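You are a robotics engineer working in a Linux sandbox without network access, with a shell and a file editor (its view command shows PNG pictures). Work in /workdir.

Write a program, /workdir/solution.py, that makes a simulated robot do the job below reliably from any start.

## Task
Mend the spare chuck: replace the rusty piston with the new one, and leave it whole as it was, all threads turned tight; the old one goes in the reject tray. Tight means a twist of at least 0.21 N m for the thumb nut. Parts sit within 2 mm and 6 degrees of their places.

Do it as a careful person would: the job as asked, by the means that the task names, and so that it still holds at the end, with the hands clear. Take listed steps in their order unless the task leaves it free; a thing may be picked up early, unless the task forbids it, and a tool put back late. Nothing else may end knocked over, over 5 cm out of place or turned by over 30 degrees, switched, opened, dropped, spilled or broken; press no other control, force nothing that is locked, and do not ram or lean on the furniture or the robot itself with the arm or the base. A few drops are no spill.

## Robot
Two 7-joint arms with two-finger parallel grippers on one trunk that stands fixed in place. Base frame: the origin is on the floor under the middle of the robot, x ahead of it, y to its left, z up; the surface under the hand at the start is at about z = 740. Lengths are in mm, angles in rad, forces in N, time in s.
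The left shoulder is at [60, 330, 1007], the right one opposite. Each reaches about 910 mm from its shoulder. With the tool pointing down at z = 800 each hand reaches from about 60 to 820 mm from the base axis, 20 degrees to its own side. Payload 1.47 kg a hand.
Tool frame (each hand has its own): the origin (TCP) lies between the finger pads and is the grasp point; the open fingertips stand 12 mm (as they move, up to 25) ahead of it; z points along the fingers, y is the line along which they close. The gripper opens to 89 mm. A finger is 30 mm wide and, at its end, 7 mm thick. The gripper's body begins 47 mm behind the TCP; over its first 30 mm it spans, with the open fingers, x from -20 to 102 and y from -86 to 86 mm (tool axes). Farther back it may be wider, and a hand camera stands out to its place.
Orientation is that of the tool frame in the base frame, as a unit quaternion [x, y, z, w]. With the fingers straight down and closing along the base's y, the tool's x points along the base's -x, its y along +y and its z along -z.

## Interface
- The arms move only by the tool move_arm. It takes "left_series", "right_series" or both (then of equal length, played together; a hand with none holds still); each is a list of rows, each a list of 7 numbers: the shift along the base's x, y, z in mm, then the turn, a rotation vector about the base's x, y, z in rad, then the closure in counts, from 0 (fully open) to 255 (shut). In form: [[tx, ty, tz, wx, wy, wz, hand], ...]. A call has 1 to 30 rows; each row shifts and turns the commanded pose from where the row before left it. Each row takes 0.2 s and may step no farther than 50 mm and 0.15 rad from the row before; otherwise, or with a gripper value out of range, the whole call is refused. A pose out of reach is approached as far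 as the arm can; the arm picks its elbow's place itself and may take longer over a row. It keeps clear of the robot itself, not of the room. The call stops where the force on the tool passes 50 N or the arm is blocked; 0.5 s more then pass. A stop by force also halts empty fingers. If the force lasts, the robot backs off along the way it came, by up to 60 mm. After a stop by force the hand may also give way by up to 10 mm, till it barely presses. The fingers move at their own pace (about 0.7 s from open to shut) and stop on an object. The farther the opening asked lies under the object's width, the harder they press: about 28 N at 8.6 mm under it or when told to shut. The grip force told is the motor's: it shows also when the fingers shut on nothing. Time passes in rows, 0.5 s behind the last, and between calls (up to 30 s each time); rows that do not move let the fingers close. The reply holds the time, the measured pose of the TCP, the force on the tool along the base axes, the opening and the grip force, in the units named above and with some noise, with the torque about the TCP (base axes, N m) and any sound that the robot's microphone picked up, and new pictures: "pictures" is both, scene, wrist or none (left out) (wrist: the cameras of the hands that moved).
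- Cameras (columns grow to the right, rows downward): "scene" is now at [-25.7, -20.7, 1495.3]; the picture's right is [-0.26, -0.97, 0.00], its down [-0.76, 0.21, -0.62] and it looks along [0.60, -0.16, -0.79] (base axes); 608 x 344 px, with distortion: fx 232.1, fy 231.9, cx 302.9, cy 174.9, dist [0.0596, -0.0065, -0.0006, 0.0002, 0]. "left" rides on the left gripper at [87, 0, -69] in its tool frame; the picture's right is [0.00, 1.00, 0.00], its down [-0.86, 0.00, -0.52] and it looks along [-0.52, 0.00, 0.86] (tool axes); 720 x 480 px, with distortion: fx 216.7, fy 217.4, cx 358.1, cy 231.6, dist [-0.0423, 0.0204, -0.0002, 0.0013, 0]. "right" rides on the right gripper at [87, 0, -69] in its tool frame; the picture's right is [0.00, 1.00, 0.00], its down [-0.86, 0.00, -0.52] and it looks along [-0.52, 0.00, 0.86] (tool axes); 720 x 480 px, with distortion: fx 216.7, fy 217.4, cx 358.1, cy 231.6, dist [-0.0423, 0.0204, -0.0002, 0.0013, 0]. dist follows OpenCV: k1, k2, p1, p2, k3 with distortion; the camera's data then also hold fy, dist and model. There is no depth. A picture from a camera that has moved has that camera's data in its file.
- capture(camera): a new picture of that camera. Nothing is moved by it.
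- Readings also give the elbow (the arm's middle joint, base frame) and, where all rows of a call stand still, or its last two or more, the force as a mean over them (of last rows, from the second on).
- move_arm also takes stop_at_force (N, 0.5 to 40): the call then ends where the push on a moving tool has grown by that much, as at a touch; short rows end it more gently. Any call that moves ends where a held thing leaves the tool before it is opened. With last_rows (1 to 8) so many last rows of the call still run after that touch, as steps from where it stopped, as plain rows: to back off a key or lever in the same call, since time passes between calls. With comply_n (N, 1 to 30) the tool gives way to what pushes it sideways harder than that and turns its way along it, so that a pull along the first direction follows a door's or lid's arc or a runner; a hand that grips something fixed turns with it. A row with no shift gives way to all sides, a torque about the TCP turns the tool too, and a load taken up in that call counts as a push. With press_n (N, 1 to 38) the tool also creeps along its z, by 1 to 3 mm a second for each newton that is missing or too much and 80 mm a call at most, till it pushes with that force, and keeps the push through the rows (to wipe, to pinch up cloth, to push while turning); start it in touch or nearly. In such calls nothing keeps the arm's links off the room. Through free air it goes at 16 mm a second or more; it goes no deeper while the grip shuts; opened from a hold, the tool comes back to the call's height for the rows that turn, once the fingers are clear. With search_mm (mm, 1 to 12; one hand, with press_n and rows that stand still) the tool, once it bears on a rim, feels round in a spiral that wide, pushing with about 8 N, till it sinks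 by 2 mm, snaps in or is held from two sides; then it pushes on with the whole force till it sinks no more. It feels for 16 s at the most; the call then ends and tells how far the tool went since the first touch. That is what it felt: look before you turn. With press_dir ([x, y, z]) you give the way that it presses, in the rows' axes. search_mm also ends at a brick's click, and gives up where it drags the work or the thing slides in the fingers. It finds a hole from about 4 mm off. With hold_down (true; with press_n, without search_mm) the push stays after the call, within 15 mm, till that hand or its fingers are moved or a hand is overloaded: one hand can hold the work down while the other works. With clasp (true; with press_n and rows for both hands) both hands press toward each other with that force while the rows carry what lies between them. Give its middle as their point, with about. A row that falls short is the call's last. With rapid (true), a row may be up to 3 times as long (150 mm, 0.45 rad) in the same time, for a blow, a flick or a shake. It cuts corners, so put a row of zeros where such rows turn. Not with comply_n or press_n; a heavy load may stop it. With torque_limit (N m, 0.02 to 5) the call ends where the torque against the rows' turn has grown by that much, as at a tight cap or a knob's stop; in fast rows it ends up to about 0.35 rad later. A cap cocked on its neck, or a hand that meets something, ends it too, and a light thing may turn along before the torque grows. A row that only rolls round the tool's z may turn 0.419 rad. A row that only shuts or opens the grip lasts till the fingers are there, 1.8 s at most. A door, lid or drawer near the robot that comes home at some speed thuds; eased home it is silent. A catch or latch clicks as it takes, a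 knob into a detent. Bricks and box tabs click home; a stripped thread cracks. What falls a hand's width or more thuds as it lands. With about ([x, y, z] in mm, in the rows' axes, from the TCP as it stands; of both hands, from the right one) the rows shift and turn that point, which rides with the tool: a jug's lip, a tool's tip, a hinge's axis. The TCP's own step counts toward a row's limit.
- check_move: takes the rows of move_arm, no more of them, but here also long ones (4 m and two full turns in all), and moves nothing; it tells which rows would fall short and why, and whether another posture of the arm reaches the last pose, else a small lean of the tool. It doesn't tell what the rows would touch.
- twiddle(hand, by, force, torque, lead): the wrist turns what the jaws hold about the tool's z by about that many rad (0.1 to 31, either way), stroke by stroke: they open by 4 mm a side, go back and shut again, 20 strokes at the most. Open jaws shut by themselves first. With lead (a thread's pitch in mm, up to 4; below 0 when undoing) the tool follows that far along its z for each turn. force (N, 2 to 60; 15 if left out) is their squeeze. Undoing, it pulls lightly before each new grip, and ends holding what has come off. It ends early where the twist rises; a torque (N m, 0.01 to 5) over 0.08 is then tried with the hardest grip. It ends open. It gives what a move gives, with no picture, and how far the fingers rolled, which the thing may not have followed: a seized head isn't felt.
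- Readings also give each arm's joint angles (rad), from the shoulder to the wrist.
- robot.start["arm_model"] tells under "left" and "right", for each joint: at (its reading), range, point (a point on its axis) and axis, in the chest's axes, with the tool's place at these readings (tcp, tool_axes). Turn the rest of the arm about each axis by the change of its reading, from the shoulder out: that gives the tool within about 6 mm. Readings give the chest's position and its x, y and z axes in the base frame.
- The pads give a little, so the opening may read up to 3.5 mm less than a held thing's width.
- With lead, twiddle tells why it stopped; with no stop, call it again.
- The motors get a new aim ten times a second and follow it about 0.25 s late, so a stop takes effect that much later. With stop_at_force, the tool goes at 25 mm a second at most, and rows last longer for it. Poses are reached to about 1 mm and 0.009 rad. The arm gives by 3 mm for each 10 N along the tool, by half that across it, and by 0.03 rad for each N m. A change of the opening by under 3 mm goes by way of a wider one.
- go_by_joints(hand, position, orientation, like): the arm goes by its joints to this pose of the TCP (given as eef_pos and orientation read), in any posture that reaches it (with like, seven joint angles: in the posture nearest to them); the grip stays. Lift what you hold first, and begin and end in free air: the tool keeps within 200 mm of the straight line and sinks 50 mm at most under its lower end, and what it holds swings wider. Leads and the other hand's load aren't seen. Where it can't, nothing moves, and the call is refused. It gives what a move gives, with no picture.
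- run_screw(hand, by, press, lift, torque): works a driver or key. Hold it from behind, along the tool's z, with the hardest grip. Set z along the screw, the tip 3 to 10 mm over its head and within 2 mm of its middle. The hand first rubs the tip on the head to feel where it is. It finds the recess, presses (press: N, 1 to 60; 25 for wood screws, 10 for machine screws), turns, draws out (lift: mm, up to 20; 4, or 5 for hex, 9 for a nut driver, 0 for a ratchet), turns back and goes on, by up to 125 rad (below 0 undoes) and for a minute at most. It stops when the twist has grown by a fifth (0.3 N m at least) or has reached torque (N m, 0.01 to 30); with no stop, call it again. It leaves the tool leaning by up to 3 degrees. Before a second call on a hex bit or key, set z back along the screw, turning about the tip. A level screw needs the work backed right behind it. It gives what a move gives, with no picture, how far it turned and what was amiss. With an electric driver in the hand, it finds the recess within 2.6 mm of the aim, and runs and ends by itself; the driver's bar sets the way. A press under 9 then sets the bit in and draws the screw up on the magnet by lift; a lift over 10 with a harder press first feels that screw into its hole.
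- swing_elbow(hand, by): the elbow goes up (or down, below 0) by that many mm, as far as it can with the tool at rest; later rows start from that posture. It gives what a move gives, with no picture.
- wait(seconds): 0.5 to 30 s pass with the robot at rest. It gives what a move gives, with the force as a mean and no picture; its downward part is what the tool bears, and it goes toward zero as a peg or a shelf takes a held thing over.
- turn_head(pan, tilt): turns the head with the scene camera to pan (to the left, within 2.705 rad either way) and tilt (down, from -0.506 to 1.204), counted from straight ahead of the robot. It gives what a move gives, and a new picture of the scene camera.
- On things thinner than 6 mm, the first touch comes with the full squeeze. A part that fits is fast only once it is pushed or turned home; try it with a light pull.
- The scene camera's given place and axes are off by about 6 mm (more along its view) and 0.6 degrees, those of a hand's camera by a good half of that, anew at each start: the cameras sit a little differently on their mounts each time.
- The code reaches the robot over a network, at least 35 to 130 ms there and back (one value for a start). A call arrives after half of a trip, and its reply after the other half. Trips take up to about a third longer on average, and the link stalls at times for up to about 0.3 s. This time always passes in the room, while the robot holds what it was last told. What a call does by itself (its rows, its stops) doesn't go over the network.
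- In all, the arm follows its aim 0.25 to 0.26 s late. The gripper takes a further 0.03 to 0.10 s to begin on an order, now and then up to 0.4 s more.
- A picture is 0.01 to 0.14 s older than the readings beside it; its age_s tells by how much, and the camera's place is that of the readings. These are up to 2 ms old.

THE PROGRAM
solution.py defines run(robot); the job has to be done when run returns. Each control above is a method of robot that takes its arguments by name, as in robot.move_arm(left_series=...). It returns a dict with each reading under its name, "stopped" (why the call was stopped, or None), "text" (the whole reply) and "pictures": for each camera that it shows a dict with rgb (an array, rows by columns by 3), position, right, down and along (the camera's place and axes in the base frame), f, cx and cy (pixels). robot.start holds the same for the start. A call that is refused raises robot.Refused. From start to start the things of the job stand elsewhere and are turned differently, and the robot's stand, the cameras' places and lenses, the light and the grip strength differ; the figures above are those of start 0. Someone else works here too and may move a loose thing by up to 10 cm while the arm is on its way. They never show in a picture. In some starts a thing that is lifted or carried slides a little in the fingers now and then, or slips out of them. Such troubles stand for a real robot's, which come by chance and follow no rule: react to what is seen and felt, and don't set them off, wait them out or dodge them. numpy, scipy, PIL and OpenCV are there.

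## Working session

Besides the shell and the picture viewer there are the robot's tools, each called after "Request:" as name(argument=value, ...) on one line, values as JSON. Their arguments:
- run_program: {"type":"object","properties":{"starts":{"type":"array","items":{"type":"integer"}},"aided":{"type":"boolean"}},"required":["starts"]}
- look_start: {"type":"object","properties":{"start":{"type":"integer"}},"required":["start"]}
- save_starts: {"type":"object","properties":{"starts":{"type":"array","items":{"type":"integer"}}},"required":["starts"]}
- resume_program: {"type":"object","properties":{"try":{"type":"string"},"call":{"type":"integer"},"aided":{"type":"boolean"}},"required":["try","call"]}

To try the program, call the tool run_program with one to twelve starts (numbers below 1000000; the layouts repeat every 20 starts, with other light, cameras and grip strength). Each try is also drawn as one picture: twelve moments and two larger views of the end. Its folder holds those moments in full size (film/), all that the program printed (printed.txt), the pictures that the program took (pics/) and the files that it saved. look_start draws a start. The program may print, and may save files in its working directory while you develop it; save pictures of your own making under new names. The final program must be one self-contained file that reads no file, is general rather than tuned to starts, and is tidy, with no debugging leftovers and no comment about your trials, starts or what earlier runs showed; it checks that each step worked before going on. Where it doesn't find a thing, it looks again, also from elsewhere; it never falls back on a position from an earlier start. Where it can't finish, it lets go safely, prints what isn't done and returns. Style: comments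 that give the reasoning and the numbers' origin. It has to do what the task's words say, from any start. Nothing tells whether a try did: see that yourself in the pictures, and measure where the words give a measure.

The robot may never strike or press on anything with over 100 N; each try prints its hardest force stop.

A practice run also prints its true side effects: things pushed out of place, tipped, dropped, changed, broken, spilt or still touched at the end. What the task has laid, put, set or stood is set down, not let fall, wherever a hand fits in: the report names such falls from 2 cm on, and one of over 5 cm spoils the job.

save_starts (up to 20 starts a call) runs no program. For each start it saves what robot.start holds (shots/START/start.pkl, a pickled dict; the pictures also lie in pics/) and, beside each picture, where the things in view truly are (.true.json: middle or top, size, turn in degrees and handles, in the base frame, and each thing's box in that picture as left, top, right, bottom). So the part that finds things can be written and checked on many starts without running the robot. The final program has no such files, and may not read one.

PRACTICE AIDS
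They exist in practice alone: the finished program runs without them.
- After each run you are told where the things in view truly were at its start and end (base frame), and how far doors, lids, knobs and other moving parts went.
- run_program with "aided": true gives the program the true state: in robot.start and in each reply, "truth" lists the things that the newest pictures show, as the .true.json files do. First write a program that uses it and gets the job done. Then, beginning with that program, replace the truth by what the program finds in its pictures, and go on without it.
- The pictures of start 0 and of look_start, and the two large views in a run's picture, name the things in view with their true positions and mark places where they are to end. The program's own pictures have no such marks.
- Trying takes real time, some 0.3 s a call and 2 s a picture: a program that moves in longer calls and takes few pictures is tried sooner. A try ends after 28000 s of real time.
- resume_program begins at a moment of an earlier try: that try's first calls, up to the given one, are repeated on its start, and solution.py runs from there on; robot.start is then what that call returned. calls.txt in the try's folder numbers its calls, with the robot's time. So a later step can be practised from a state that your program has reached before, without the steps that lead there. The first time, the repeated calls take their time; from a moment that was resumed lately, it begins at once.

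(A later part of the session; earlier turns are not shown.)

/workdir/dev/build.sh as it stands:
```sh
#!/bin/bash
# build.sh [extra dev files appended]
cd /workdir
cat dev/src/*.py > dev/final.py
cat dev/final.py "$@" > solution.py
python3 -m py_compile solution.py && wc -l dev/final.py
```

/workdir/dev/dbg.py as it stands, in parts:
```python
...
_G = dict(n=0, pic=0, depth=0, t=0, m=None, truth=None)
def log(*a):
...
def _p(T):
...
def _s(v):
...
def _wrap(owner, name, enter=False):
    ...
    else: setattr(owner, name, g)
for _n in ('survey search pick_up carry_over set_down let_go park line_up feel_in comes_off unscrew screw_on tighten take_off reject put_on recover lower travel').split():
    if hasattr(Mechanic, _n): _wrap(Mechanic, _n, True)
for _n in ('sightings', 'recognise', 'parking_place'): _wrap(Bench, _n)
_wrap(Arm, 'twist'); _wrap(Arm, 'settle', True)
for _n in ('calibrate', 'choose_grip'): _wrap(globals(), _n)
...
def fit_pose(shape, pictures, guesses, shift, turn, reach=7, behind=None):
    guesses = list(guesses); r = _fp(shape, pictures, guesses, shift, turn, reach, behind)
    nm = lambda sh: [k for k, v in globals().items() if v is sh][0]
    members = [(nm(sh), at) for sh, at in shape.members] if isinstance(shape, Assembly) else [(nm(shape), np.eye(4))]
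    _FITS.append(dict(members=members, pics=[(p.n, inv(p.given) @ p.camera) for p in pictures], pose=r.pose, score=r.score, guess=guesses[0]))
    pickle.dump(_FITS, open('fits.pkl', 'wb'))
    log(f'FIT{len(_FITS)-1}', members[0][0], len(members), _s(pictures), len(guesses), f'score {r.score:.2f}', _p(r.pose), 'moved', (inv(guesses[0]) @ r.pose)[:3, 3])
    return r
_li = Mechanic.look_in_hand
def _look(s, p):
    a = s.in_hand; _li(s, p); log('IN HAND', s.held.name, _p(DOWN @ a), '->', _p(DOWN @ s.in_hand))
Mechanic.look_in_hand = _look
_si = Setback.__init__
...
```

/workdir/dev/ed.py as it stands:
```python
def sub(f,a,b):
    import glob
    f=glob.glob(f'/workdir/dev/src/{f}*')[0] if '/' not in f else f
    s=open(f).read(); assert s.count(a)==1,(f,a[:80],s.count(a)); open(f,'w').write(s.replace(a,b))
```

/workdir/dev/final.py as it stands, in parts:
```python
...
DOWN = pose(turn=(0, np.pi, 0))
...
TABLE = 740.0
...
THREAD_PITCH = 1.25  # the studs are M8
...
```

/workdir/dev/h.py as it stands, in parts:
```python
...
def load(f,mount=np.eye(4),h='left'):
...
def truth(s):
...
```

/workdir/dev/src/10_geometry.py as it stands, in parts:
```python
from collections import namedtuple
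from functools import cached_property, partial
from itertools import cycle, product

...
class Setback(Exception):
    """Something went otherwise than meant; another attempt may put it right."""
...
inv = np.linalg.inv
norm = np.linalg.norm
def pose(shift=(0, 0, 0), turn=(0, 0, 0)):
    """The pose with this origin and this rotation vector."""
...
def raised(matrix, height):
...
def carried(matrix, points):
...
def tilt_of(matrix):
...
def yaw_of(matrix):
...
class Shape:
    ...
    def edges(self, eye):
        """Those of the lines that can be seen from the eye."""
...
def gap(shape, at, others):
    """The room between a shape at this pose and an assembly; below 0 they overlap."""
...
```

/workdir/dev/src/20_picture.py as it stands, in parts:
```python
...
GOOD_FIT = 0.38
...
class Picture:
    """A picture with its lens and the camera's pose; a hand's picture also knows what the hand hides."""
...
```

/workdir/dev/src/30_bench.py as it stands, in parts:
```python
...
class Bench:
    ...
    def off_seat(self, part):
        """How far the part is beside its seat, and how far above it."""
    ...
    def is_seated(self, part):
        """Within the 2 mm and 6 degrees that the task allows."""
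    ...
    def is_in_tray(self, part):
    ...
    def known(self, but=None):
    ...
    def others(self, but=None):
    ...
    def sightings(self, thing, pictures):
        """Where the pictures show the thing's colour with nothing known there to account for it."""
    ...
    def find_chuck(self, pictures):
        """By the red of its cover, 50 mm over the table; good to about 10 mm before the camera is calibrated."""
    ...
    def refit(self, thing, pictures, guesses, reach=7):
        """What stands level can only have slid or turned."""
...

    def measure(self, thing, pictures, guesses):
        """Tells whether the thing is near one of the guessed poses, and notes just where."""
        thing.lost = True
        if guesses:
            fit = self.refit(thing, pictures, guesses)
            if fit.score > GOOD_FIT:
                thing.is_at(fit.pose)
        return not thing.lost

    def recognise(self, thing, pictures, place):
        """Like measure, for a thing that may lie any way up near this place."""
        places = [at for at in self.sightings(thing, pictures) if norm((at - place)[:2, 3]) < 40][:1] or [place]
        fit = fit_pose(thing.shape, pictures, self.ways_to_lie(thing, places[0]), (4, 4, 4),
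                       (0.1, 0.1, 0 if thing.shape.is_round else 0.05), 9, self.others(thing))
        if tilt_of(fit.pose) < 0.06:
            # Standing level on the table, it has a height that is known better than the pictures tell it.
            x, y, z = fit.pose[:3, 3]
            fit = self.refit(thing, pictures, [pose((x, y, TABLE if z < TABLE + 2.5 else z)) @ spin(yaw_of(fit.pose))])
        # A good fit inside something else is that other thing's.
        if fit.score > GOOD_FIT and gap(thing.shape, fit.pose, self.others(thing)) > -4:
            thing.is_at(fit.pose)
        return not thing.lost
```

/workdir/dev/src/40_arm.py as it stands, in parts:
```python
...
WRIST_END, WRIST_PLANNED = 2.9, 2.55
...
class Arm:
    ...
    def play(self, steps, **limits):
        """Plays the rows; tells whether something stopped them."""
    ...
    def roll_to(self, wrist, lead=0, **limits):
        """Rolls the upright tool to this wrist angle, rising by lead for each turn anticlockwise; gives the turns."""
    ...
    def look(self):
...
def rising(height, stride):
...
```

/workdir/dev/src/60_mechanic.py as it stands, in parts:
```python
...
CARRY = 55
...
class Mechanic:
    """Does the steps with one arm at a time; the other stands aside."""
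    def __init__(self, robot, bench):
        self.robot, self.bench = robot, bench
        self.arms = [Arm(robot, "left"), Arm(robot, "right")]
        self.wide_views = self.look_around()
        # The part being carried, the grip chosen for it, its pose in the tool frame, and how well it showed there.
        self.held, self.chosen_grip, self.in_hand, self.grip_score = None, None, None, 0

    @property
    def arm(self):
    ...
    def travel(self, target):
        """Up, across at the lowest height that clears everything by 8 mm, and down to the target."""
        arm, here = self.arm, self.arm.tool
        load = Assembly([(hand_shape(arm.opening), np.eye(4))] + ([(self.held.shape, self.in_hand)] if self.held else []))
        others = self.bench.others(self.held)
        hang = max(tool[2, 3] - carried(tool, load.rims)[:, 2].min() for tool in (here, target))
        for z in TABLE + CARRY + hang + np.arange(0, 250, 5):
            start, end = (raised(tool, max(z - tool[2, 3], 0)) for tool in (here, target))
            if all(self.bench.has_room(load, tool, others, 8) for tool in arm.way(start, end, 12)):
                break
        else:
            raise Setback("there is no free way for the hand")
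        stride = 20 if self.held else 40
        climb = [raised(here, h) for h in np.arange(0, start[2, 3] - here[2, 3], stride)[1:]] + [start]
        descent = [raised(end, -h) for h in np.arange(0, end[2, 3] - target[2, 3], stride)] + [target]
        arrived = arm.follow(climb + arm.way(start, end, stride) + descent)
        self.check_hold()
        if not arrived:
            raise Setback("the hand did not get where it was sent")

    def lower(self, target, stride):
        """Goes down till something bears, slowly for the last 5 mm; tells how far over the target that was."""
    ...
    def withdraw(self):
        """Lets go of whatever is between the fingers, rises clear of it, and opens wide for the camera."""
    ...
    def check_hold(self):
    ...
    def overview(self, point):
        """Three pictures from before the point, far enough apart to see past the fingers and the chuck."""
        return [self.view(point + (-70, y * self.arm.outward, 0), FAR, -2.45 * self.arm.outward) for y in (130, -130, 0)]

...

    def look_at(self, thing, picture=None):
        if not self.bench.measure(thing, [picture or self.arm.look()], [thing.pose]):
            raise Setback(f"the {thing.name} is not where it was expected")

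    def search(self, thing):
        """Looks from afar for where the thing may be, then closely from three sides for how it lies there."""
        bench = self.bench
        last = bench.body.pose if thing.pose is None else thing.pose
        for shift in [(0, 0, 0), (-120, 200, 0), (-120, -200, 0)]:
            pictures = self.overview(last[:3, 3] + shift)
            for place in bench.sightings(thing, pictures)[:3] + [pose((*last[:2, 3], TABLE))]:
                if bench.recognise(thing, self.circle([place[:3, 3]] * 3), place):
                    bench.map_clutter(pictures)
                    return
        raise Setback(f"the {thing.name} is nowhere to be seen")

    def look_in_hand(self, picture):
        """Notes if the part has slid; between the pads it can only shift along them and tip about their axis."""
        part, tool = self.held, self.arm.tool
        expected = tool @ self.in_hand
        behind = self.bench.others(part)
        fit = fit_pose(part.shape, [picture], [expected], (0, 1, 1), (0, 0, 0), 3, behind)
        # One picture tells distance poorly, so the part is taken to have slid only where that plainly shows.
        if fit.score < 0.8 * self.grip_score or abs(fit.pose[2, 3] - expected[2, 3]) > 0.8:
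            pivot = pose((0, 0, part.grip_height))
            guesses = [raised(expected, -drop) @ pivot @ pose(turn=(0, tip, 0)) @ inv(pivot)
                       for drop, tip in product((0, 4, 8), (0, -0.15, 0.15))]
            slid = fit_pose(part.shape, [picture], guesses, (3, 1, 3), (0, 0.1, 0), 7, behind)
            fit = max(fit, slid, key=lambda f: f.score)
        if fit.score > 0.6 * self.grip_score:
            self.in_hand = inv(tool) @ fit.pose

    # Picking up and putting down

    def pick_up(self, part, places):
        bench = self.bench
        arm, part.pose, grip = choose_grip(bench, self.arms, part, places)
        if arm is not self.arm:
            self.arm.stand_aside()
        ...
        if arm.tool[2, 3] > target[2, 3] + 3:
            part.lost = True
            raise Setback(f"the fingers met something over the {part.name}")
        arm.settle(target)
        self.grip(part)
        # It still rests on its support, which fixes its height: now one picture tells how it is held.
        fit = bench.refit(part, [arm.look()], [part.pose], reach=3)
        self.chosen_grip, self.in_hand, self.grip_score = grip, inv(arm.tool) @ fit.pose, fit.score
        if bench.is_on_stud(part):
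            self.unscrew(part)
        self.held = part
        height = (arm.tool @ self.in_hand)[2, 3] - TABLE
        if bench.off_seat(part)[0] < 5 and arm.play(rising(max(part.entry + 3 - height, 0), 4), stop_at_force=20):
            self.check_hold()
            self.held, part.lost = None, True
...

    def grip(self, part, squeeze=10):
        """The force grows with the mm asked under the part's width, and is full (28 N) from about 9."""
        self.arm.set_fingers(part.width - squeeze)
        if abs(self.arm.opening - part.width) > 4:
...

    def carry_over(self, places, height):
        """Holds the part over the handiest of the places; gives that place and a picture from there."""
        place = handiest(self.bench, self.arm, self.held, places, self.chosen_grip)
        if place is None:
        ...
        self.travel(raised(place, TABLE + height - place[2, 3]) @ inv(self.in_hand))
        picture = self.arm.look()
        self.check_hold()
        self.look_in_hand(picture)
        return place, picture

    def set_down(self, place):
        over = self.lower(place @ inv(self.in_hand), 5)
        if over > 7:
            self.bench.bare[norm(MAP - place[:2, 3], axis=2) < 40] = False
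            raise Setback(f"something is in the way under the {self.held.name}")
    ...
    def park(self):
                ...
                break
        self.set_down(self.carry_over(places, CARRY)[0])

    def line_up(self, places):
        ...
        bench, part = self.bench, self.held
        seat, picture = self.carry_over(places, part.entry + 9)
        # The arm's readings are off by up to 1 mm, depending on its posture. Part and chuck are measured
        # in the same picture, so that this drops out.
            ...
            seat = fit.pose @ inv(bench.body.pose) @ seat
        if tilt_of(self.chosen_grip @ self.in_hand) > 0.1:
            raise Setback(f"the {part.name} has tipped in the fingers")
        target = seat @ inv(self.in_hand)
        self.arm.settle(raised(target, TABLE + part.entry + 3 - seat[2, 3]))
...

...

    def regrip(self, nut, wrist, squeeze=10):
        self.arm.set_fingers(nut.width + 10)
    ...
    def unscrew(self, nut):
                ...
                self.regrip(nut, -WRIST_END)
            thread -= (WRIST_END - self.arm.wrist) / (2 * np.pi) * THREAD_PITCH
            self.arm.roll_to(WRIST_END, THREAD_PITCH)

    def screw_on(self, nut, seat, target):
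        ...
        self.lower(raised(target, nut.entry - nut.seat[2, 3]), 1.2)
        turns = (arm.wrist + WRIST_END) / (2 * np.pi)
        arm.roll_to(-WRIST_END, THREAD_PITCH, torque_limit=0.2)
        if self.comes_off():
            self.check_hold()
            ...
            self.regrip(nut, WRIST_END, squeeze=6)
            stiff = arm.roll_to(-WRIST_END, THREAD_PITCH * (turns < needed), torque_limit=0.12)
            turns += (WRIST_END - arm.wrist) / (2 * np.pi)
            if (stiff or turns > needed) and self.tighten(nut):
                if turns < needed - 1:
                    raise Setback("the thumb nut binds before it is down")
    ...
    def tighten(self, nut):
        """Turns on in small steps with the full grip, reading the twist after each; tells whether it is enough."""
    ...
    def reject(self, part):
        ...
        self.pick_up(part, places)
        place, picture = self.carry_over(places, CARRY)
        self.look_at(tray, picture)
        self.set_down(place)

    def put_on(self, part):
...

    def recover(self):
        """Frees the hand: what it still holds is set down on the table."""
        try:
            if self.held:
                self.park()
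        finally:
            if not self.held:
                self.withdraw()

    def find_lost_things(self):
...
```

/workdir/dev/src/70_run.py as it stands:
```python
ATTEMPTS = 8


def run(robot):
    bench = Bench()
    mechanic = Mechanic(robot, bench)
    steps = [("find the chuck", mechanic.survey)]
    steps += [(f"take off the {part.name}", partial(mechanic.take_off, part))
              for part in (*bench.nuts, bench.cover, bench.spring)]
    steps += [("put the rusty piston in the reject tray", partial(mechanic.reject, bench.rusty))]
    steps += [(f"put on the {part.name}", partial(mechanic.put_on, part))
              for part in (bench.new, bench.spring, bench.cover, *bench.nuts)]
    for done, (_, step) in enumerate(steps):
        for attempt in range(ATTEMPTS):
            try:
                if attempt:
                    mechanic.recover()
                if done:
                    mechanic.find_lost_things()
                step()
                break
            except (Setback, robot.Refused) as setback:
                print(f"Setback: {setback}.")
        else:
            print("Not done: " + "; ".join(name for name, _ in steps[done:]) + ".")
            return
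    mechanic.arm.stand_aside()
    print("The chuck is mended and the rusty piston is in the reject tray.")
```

```bash
cd /workdir && cat > /tmp/e3.py <<'EOF'
import sys; sys.path.insert(0,'dev')
from ed import sub
sub('30','''        # A good fit inside something else is that other thing's.
        if fit.score > GOOD_FIT and gap(thing.shape, fit.pose, self.others(thing)) > -4:
''','''        twins = [other.pose for other in self.known(thing) if other.shape is thing.shape]
        if fit.score > GOOD_FIT and all(norm((twin - fit.pose)[:3, 3]) > 15 for twin in twins):
''')
sub('30','''    def measure(self, thing, pictures, guesses):''','''    def measure(self, thing, pictures, guesses, reach=7):''')
sub('30','''            fit = self.refit(thing, pictures, guesses)
''','''            fit = self.refit(thing, pictures, guesses, reach)
''')
sub('60',"FAR, -2.45 * self.arm.outward) for y","FAR, self.arm.camera_near) for y")
sub('60','''        if not self.bench.measure(thing, [picture or self.arm.look()], [thing.pose]):
''','''        # In the chuck a part has under 1 mm of play; a wider reach would only catch its neighbours' edges.
        reach = 3 if thing in self.bench.parts and self.bench.is_seated(thing) else 7
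        if not self.bench.measure(thing, [picture or self.arm.look()], [thing.pose], reach):
''')
sub('60','''            for place in bench.sightings(thing, pictures)[:3] + [pose((*last[:2, 3], TABLE))]:
''','''            places = bench.sightings(thing, pictures)[:4] + [pose((*last[:2, 3], TABLE))]
            # A thing that fell or was moved is seldom far from where it last was.
            for place in sorted(places, key=lambda at: norm((at - last)[:2, 3]) > 130):
''')
a=open('dev/src/60_mechanic.py').read()
i=a.index("    def look_in_hand"); j=a.index("    # Picking up and putting down")
a=a[:i]+'''    def look_in_hand(self, picture):
        """Notes how far the part has slid down between the pads; tells whether it still shows as it should.

        One picture tells distance poorly, so the part is taken to slide straight down, as its weight draws it.
        """
        part, tool = self.held, self.arm.tool
        fits = [fit_pose(part.shape, [picture], [raised(tool @ self.in_hand, -drop)], (0, 1, 1), (0, 0, 0), 3,
                         self.bench.others(part)) for drop in (0, 2.5, 5, 7.5, 10)]
        # Of fits that are about as good, the one with the least slide counts.
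        fit = next(fit for fit in fits if fit.score >= 0.85 * max(fits, key=lambda other: other.score).score)
        if fit.score > GOOD_FIT:
            self.in_hand = inv(tool) @ fit.pose
        return fit.score > GOOD_FIT

'''+a[j:]
open('dev/src/60_mechanic.py','w').write(a)
sub('60','''        # The part being carried, the grip chosen for it, its pose in the tool frame, and how well it showed there.
        self.held, self.chosen_grip, self.in_hand, self.grip_score = None, None, None, 0
''','''        # The part being carried, the grip chosen for it, and its pose in the tool frame as last seen.
        self.held = self.chosen_grip = self.in_hand = None
''')
sub('60','''            part.lost = True
            raise Setback(f"the fingers met something over the {part.name}")
''','''            part.lost = True
            part.blocked_ways.append(target[:3, 1])
            raise Setback(f"the fingers met something over the {part.name}")
''')
sub('60','''        self.chosen_grip, self.in_hand, self.grip_score = grip, inv(arm.tool) @ fit.pose, fit.score
''','''        self.chosen_grip, self.in_hand = grip, inv(arm.tool) @ fit.pose
''')
sub('60','''        self.held = part
        height = (arm.tool @ self.in_hand)[2, 3] - TABLE
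        if bench.off_seat(part)[0] < 5 and arm.play(rising(max(part.entry + 3 - height, 0), 4), stop_at_force=20):
''','''        self.held, part.blocked_ways = part, []
        # It is drawn out slowly till it is clear of whatever it sat on or in.
        clear = TABLE + part.entry + 3 - (arm.tool @ self.in_hand)[2, 3]
        if arm.play(rising(max(clear, 1), 4), stop_at_force=20):
''')
sub('60','''    def grip(self, part, squeeze=10):
        """The force grows with the mm asked under the part's width, and is full (28 N) from about 9."""
''','''    def grip(self, part, squeeze=12):
        """The force grows with the mm asked under the part's width; with the pads' give, 12 make the full 28 N."""
''')
sub('60',"def regrip(self, nut, wrist, squeeze=10):","def regrip(self, nut, wrist, squeeze=12):")
sub('60','''        """Holds the part over the handiest of the places; gives that place and a picture from there."""
''','''        """Holds the part over the handiest of the places, and gives that place."""
''')
sub('60','''        picture = self.arm.look()
        self.check_hold()
        self.look_in_hand(picture)
        return place, picture

    def set_down(self, place):
        over = self.lower(place @ inv(self.in_hand), 5)
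        if over > 7:
''','''        return place

    def set_down(self, place):
        self.look_in_hand(self.arm.look())
        if self.lower(place @ inv(self.in_hand), 5) > 7:
''')
sub('60','''        part, tool = self.held, self.arm.tool
        fits''','''        self.check_hold()
        part, tool = self.held, self.arm.tool
        fits''')
sub('60',"self.set_down(self.carry_over(places, CARRY)[0])","self.set_down(self.carry_over(places, CARRY))")
sub('60','''        seat, picture = self.carry_over(places, part.entry + 9)
''','''        seat = self.carry_over(places, part.entry + 9)
        picture = self.arm.look()
        if not self.look_in_hand(picture):
            raise Setback(f"the {part.name} has shifted in the fingers")
''')
sub('60','''        if tilt_of(self.chosen_grip @ self.in_hand) > 0.1:
            raise Setback(f"the {part.name} has tipped in the fingers")
''','')
sub('60','''            thread -= (WRIST_END - self.arm.wrist) / (2 * np.pi) * THREAD_PITCH
            self.arm.roll_to(WRIST_END, THREAD_PITCH)
''','''            thread -= self.arm.roll_to(WRIST_END, THREAD_PITCH) * THREAD_PITCH
''')
sub('60','''        turns = (arm.wrist + WRIST_END) / (2 * np.pi)
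        arm.roll_to(-WRIST_END, THREAD_PITCH, torque_limit=0.2)
''','''        turns = arm.roll_to(-WRIST_END, THREAD_PITCH, torque_limit=0.2)
''')
sub('60','''            stiff = arm.roll_to(-WRIST_END, THREAD_PITCH * (turns < needed), torque_limit=0.12)
            turns += (WRIST_END - arm.wrist) / (2 * np.pi)
            if (stiff or turns > needed) and self.tighten(nut):
''','''            turns += arm.roll_to(-WRIST_END, THREAD_PITCH * (turns < needed), torque_limit=0.12)
            if (arm.reply["stopped"] or turns > needed) and self.tighten(nut):
''')
sub('60','''        place, picture = self.carry_over(places, CARRY)
        self.look_at(tray, picture)
        self.set_down(place)
''','''        place = self.carry_over(places, CARRY)
        self.look_at(tray)
        self.set_down(place)
''')
sub('60','''    def look_at(self, thing, picture=None):''','''    def look_at(self, thing):''')
sub('60',"[picture or self.arm.look()]","[self.arm.look()]")
sub('60','''    def recover(self):
        """Frees the hand: what it still holds is set down on the table."""
        try:
            if self.held:
                self.park()
        finally:
            if not self.held:
                self.withdraw()
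''','''    def inspect(self):
        """A last look at the chuck and into the tray."""
        bench = self.bench
        pictures = self.overview((bench.body.pose + bench.tray.pose)[:3, 3] / 2)
        for thing in (bench.cover, *bench.nuts, bench.tray, bench.rusty):
            bench.measure(thing, pictures, [thing.pose], reach=3)
        self.find_lost_things()
        if not bench.is_in_tray(bench.rusty):
            self.reject(bench.rusty)
        if not all(bench.is_seated(part) for part in (bench.cover, *bench.nuts)):
            raise Setback("the chuck does not look whole")

    # When something went wrong

    def recover(self):
        """Frees the hand: what it still holds is set down on the table."""
        if self.held:
            self.park()
        else:
            self.withdraw()

    def give_up(self):
        with suppress(Setback, self.robot.Refused):
            self.recover()
        if self.held:
            # With no parking place to be had, the part is set on whatever is under it.
            self.arm.play(rising(TABLE - self.arm.tool[2, 3], 5), stop_at_force=5)
        self.withdraw()
''')
sub('10',"from collections import namedtuple\n","from collections import namedtuple\nfrom contextlib import suppress\n")
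open('dev/src/70_run.py','w').write('''ATTEMPTS = 8


def run(robot):
    bench = Bench()
    mechanic = Mechanic(robot, bench)
    steps = [("find the chuck", mechanic.survey)]
    steps += [(f"take off the {part.name}", partial(mechanic.take_off, part))
              for part in (*bench.nuts, bench.cover, bench.spring)]
    steps += [("put the rusty piston in the reject tray", partial(mechanic.reject, bench.rusty))]
    steps += [(f"put on the {part.name}", partial(mechanic.put_on, part))
              for part in (bench.new, bench.spring, bench.cover, *bench.nuts)]
    steps += [("check the finished work", mechanic.inspect)]
    for done, (_, step) in enumerate(steps):
        for attempt in range(ATTEMPTS):
            try:
                if attempt:
                    mechanic.recover()
                if done:
                    mechanic.find_lost_things()
                step()
                break
            except (Setback, robot.Refused) as setback:
                print(f"Setback: {setback}.")
        else:
            print("Not done: " + "; ".join(name for name, _ in steps[done:]) + ".")
            mechanic.give_up()
            return
    print("The chuck is mended and the rusty piston is in the reject tray.")
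''')
sub('dev/dbg.py','''    a = s.in_hand; _li(s, p); log('IN HAND', s.held.name, _p(DOWN @ a), '->', _p(DOWN @ s.in_hand))
''','''    a = s.in_hand; _G['quiet'] = []
    try: r = _li(s, p)
    finally: q = _G.pop('quiet')
    log('IN HAND', s.held.name, q, _p(DOWN @ a), '->', _p(DOWN @ s.in_hand), _truth(s.arm.tool @ s.in_hand, s.held.shape)); return r
''')
sub('dev/dbg.py','''    log(f'FIT{len(_FITS)-1}', members[0][0], len(members), _s(pictures), len(guesses), f'score {r.score:.2f}', _p(r.pose), 'moved', (inv(guesses[0]) @ r.pose)[:3, 3])
    return r
''','''    if 'quiet' in _G: _G['quiet'].append(f'{len(_FITS)-1}:{r.score:.2f}')
    else: log(f'FIT{len(_FITS)-1}', members[0][0], len(members), _s(pictures), len(guesses), f'score {r.score:.2f}', _p(r.pose), 'moved', (inv(guesses[0]) @ r.pose)[:3, 3], _truth(r.pose, shape) if members[0][0] != 'BODY' else '')
    return r
def _truth(at, shape):
    T = _G['truth'] or []
    T = [t for t in (T if isinstance(T, list) else T['things']) if 'centre' in t]
    if not T: return ''
    c = carried(at, (0, 0, shape.rims[:, 2].max() / 2)); t = min(T, key=lambda t: norm(t['centre'] - c))
    return f"| {t['name'][:9]} err {(c - t['centre']).round(1)} tilt {t.get('tilt')}"
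''')
sub('dev/dbg.py',"put_on recover lower","put_on recover inspect give_up lower")
sub('dev/dbg.py',"_wrap(Arm, 'twist');","_wrap(Arm, 'twist'); _wrap(Arm, 'roll_to');")
EOF
python3 /tmp/e3.py && dev/build.sh dev/dbg.py && cat > dev/t22.py <<'EOF'
exec(open('dev/h.py').read())
for s in range(20):
    d=pickle.load(open(f'shots/{s}/start.pkl','rb')); b=Bench(); t=time.time()
    ps=[Picture(data, opening=d.get(f"{name}_opening")) for name, data in d["pictures"].items()]
    try: b.find_chuck(ps); print(s,b.body.pose[:2,3]-truth(s)['chuck cover'][:2],round(np.degrees(yaw_of(b.body.pose))),round(time.time()-t,1),end=' | ')
    except Setback: print(s,'FAIL',end=' | ')
EOF
python3 dev/t22.py
```

```text
1308 dev/final.py
0 [-5.  -2.5] 90 1.6 | 1 [-2.5  2.5] 90 1.5 | 2 [0.  2.5] 90 1.6 | 3 [-2.5 -2.5] 90 1.6 | 4 [2.5 0. ] 90 1.6 | 5 [-2.5 -5. ] 90 1.5 | 6 [-7.5  0. ] 90 1.6 | 7 [-2.5 -2.5] 90 1.7 | 8 [-2.5  0. ] 90 1.7 | 9 [-2.5 -5. ] 90 1.8 | 10 [-2.5 -5. ] 90 1.7 | 11 [-2.5  2.5] 90 1.6 | 12 [0.  2.5] 90 1.6 | 13 [-2.5  2.5] 90 1.7 | 14 [-2.5 -2.5] 90 1.6 | 15 [-5.   2.5] 90 1.7 | 16 [-5.  -2.5] 90 1.6 | 17 [-5.  0.] 90 1.6 | 18 [-7.5 -2.5] 90 1.5 | 19 [-10.   -2.5] 90 1.6 | 
```

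Request:
run_program(starts=[0,1,2,3,4,5], aided=true)

```text
start 0: the program ran to its end; ended at 742 s after 300 calls; force stops 0; side effects: none; picture: runs/012_start0/film.png
truly, at the start (base frame, mm): new piston middle [527.0, -99.0, 764.0], turned -76.0 degrees; chuck cover middle [610.0, 0.0, 791.0], turned -90.0 degrees; thumb nut middle [610.0, 60.0, 799.0], turned -90.0 degrees; thumb nut middle [610.0, -60.0, 799.0], turned -90.0 degrees; rusty piston middle [610.0, 0.0, 784.0], turned -90.0 degrees; reject tray top [585.0, -250.0, 744.0], turned -90.0 degrees; reject tray middle [585.0, -250.0, 752.0], turned -90.0 degrees; leaflet middle [834.0, 51.0, 873.0], turned -77.0 degrees
truly, at the end (base frame, mm): new piston middle [610.0, 0.0, 784.0], turned -66.0 degrees; disc spring pack middle [519.0, 141.0, 751.0], turned -80.0 degrees; chuck cover middle [409.0, -1.0, 751.0], turned -90.0 degrees; thumb nut middle [510.0, 71.0, 749.0], turned 14.0 degrees; thumb nut middle [489.0, 0.0, 749.0], turned 6.0 degrees; rusty piston middle [584.0, -248.0, 767.0], turned -119.0 degrees; reject tray top [585.0, -250.0, 744.0], turned -90.0 degrees; leaflet middle [834.0, 51.0, 873.0], turned -77.0 degrees; reject tray middle [585.0, -250.0, 752.0], turned -90.0 degrees
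Setback: the new piston is not on its seat.
Setback: no hand can get at the new piston.
Setback: no hand can get at the new piston.
Setback: no hand can get at the new piston.
Setback: no hand can get at the new piston.
Setback: no hand can get at the new piston.
Setback: no hand can get at the new piston.
Setback: no hand can get at the new piston.
Not done: put on the new piston; put on the spring pack; put on the cover; put on the thumb nut; put on the thumb nut; check the finished work.

start 1: the program ran to its end; ended at 867 s after 597 calls; force stops 0; side effects: pc nut2 is still touched; picture: runs/012_start1/film.png
truly, at the start (base frame, mm): new piston middle [695.0, 162.0, 764.0], turned 148.0 degrees; chuck cover middle [560.0, 50.0, 791.0], turned -90.0 degrees; thumb nut middle [560.0, 110.0, 799.0], turned -90.0 degrees; thumb nut middle [560.0, -10.0, 799.0], turned -90.0 degrees; rusty piston middle [560.0, 50.0, 784.0], turned -90.0 degrees; reject tray top [535.0, -200.0, 744.0], turned -90.0 degrees; reject tray middle [535.0, -200.0, 752.0], turned -90.0 degrees
truly, at the end (base frame, mm): new piston middle [560.0, 51.0, 784.0], turned 134.0 degrees; chuck cover middle [560.0, 51.0, 791.0], turned -89.0 degrees; thumb nut middle [410.0, 111.0, 749.0], turned -135.0 degrees; thumb nut middle [560.0, -10.0, 799.0], turned -113.0 degrees; rusty piston middle [519.0, -201.0, 767.0], turned -110.0 degrees; reject tray top [535.0, -200.0, 744.0], turned -90.0 degrees; reject tray middle [535.0, -200.0, 752.0], turned -90.0 degrees; leaflet middle [863.0, 99.0, 873.0], turned -96.0 degrees
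Setback: the thumb nut slipped out of the fingers.
Setback: the new piston slipped out of the fingers.
Setback: the fingers did not close on the new piston.
Traceback (most recent call last):
  File "solution.py", line 1397, in run
    try: _run(_Robot(robot))
         ~~~~^^^^^^^^^^^^^^^
  File "solution.py", line 1300, in run
    step()
    ~~~~^^
  File "solution.py", line 1350, in g
    try: r = f(*a, **k)
             ~^^^^^^^^^
  File "solution.py", line 1240, in put_on
    self.let_go(seat)
    ~~~~~~~~~~~^^^^^^
  File "solution.py", line 1350, in g
    try: r = f(*a, **k)
             ~^^^^^^^^^
  File "solution.py", line 1112, in let_go
    part.is_at(place)
    ^^^^^^^^^^
AttributeError: 'NoneType' object has no attribute 'is_at'

start 2: the program ran to its end; ended at 670 s after 459 calls; force stops 0; side effects: pc nut2 is still touched; picture: runs/012_start2/film.png
truly, at the start (base frame, mm): new piston middle [359.0, 139.0, 764.0], turned 89.0 degrees; chuck cover middle [560.0, 100.0, 791.0], turned -90.0 degrees; thumb nut middle [560.0, 160.0, 799.0], turned -90.0 degrees; thumb nut middle [560.0, 40.0, 799.0], turned -90.0 degrees; rusty piston middle [560.0, 100.0, 784.0], turned -90.0 degrees; reject tray top [535.0, -150.0, 744.0], turned -90.0 degrees; reject tray middle [535.0, -150.0, 752.0], turned -90.0 degrees; leaflet middle [817.0, 122.0, 873.0], turned -93.0 degrees
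truly, at the end (base frame, mm): new piston middle [560.0, 100.0, 784.0], turned 99.0 degrees; chuck cover middle [561.0, 100.0, 791.0], turned -90.0 degrees; thumb nut middle [460.0, 149.0, 749.0], turned -167.0 degrees; thumb nut middle [560.0, 40.0, 799.0], turned -179.0 degrees; rusty piston middle [535.0, -150.0, 767.0], turned -110.0 degrees; reject tray top [535.0, -150.0, 744.0], turned -90.0 degrees; reject tray middle [535.0, -150.0, 752.0], turned -90.0 degrees; leaflet middle [817.0, 122.0, 873.0], turned -93.0 degrees
Traceback (most recent call last):
  File "solution.py", line 1397, in run
    try: _run(_Robot(robot))
         ~~~~^^^^^^^^^^^^^^^
  File "solution.py", line 1300, in run
    step()
    ~~~~^^
  File "solution.py", line 1350, in g
    try: r = f(*a, **k)
             ~^^^^^^^^^
  File "solution.py", line 1240, in put_on
    self.let_go(seat)
    ~~~~~~~~~~~^^^^^^
  File "solution.py", line 1350, in g
    try: r = f(*a, **k)
             ~^^^^^^^^^
  File "solution.py", line 1112, in let_go
    part.is_at(place)
    ^^^^^^^^^^
AttributeError: 'NoneType' object has no attribute 'is_at'

start 3: the program ran to its end; ended at 554 s after 344 calls; force stops 0; side effects: pc nut2 is still touched; picture: runs/012_start3/film.png
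truly, at the start (base frame, mm): new piston middle [491.0, 117.0, 764.0], turned -114.0 degrees; chuck cover middle [610.0, 100.0, 791.0], turned -90.0 degrees; thumb nut middle [610.0, 160.0, 799.0], turned -90.0 degrees; thumb nut middle [610.0, 40.0, 799.0], turned -90.0 degrees; rusty piston middle [610.0, 100.0, 784.0], turned -90.0 degrees; reject tray top [585.0, -150.0, 744.0], turned -90.0 degrees; reject tray middle [585.0, -150.0, 752.0], turned -90.0 degrees
truly, at the end (base frame, mm): new piston middle [610.0, 100.0, 784.0], turned -114.0 degrees; chuck cover middle [610.0, 101.0, 791.0], turned -90.0 degrees; thumb nut middle [610.0, 40.0, 799.0], turned -68.0 degrees; rusty piston middle [570.0, -152.0, 767.0], turned -110.0 degrees; reject tray top [585.0, -150.0, 744.0], turned -90.0 degrees; leaflet middle [794.0, 56.0, 873.0], turned -79.0 degrees; reject tray middle [585.0, -150.0, 752.0], turned -90.0 degrees
Traceback (most recent call last):
  File "solution.py", line 1397, in run
    try: _run(_Robot(robot))
         ~~~~^^^^^^^^^^^^^^^
  File "solution.py", line 1300, in run
    step()
    ~~~~^^
  File "solution.py", line 1350, in g
    try: r = f(*a, **k)
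             ~^^^^^^^^^
  File "solution.py", line 1240, in put_on
    self.let_go(seat)
    ~~~~~~~~~~~^^^^^^
  File "solution.py", line 1350, in g
    try: r = f(*a, **k)
             ~^^^^^^^^^
  File "solution.py", line 1112, in let_go
    part.is_at(place)
    ^^^^^^^^^^
AttributeError: 'NoneType' object has no attribute 'is_at'

start 4: the program ran to its end; ended at 606 s after 361 calls; force stops 0; side effects: pc nut2 is still touched; picture: runs/012_start4/film.png
truly, at the start (base frame, mm): new piston middle [441.0, 52.0, 764.0], turned -160.0 degrees; chuck cover middle [560.0, 100.0, 791.0], turned -90.0 degrees; thumb nut middle [560.0, 160.0, 799.0], turned -90.0 degrees; thumb nut middle [560.0, 40.0, 799.0], turned -90.0 degrees; rusty piston middle [560.0, 100.0, 784.0], turned -90.0 degrees; reject tray top [535.0, -150.0, 744.0], turned -90.0 degrees; reject tray middle [535.0, -150.0, 752.0], turned -90.0 degrees; leaflet middle [750.0, 19.0, 873.0], turned -80.0 degrees
truly, at the end (base frame, mm): new piston middle [560.0, 100.0, 784.0], turned -151.0 degrees; chuck cover middle [560.0, 100.0, 791.0], turned -90.0 degrees; thumb nut middle [390.0, 111.0, 749.0], turned -122.0 degrees; thumb nut middle [560.0, 40.0, 799.0], turned -90.0 degrees; rusty piston middle [534.0, -151.0, 767.0], turned -110.0 degrees; reject tray top [535.0, -150.0, 744.0], turned -90.0 degrees; leaflet middle [750.0, 19.0, 873.0], turned -80.0 degrees; reject tray middle [535.0, -150.0, 752.0], turned -90.0 degrees
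Setback: something is in the way under the cover.
Setback: the new piston is not where it was expected.
Traceback (most recent call last):
  File "solution.py", line 1397, in run
    try: _run(_Robot(robot))
         ~~~~^^^^^^^^^^^^^^^
  File "solution.py", line 1300, in run
    step()
    ~~~~^^
  File "solution.py", line 1350, in g
    try: r = f(*a, **k)
             ~^^^^^^^^^
  File "solution.py", line 1240, in put_on
    self.let_go(seat)
    ~~~~~~~~~~~^^^^^^
  File "solution.py", line 1350, in g
    try: r = f(*a, **k)
             ~^^^^^^^^^
  File "solution.py", line 1112, in let_go
    part.is_at(place)
    ^^^^^^^^^^
AttributeError: 'NoneType' object has no attribute 'is_at'

start 5: the program ran to its end; ended at 1051 s after 745 calls; force stops 0; side effects: pc nut2 is still touched; picture: runs/012_start5/film.png
truly, at the start (base frame, mm): new piston middle [683.0, 153.0, 764.0], turned -108.0 degrees; chuck cover middle [610.0, 0.0, 791.0], turned -90.0 degrees; thumb nut middle [610.0, 60.0, 799.0], turned -90.0 degrees; thumb nut middle [610.0, -60.0, 799.0], turned -90.0 degrees; rusty piston middle [610.0, 0.0, 784.0], turned -90.0 degrees; reject tray top [585.0, -250.0, 744.0], turned -90.0 degrees; reject tray middle [585.0, -250.0, 752.0], turned -90.0 degrees
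truly, at the end (base frame, mm): new piston middle [610.0, 0.0, 784.0], turned -128.0 degrees; chuck cover middle [610.0, 0.0, 791.0], turned -90.0 degrees; thumb nut middle [511.0, 70.0, 749.0], turned -39.0 degrees; thumb nut middle [610.0, -60.0, 799.0], turned 1.0 degrees; rusty piston middle [583.0, -249.0, 767.0], turned -110.0 degrees; reject tray top [585.0, -250.0, 744.0], turned -90.0 degrees; reject tray middle [585.0, -250.0, 752.0], turned -90.0 degrees; leaflet middle [877.0, -129.0, 873.0], turned -102.0 degrees
Setback: something is in the way under the spring pack.
Setback: the spring pack slipped out of the fingers.
Setback: the cover slipped out of the fingers.
Setback: the thumb nut is held off the wrist's axis.
Setback: the thumb nut slipped out of the fingers.
Setback: the thumb nut slipped out of the fingers.
Setback: the thumb nut is held off the wrist's axis.
Traceback (most recent call last):
  File "solution.py", line 1397, in run
    try: _run(_Robot(robot))
         ~~~~^^^^^^^^^^^^^^^
  File "solution.py", line 1300, in run
    step()
    ~~~~^^
  File "solution.py", line 1350, in g
    try: r = f(*a, **k)
             ~^^^^^^^^^
  File "solution.py", line 1240, in put_on
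    self.let_go(seat)
    ~~~~~~~~~~~^^^^^^
  File "solution.py", line 1350, in g
    try: r = f(*a, **k)
             ~^^^^^^^^^
  File "solution.py", line 1112, in let_go
    part.is_at(place)
    ^^^^^^^^^^
AttributeError: 'NoneType' object has no attribute 'is_at'
```

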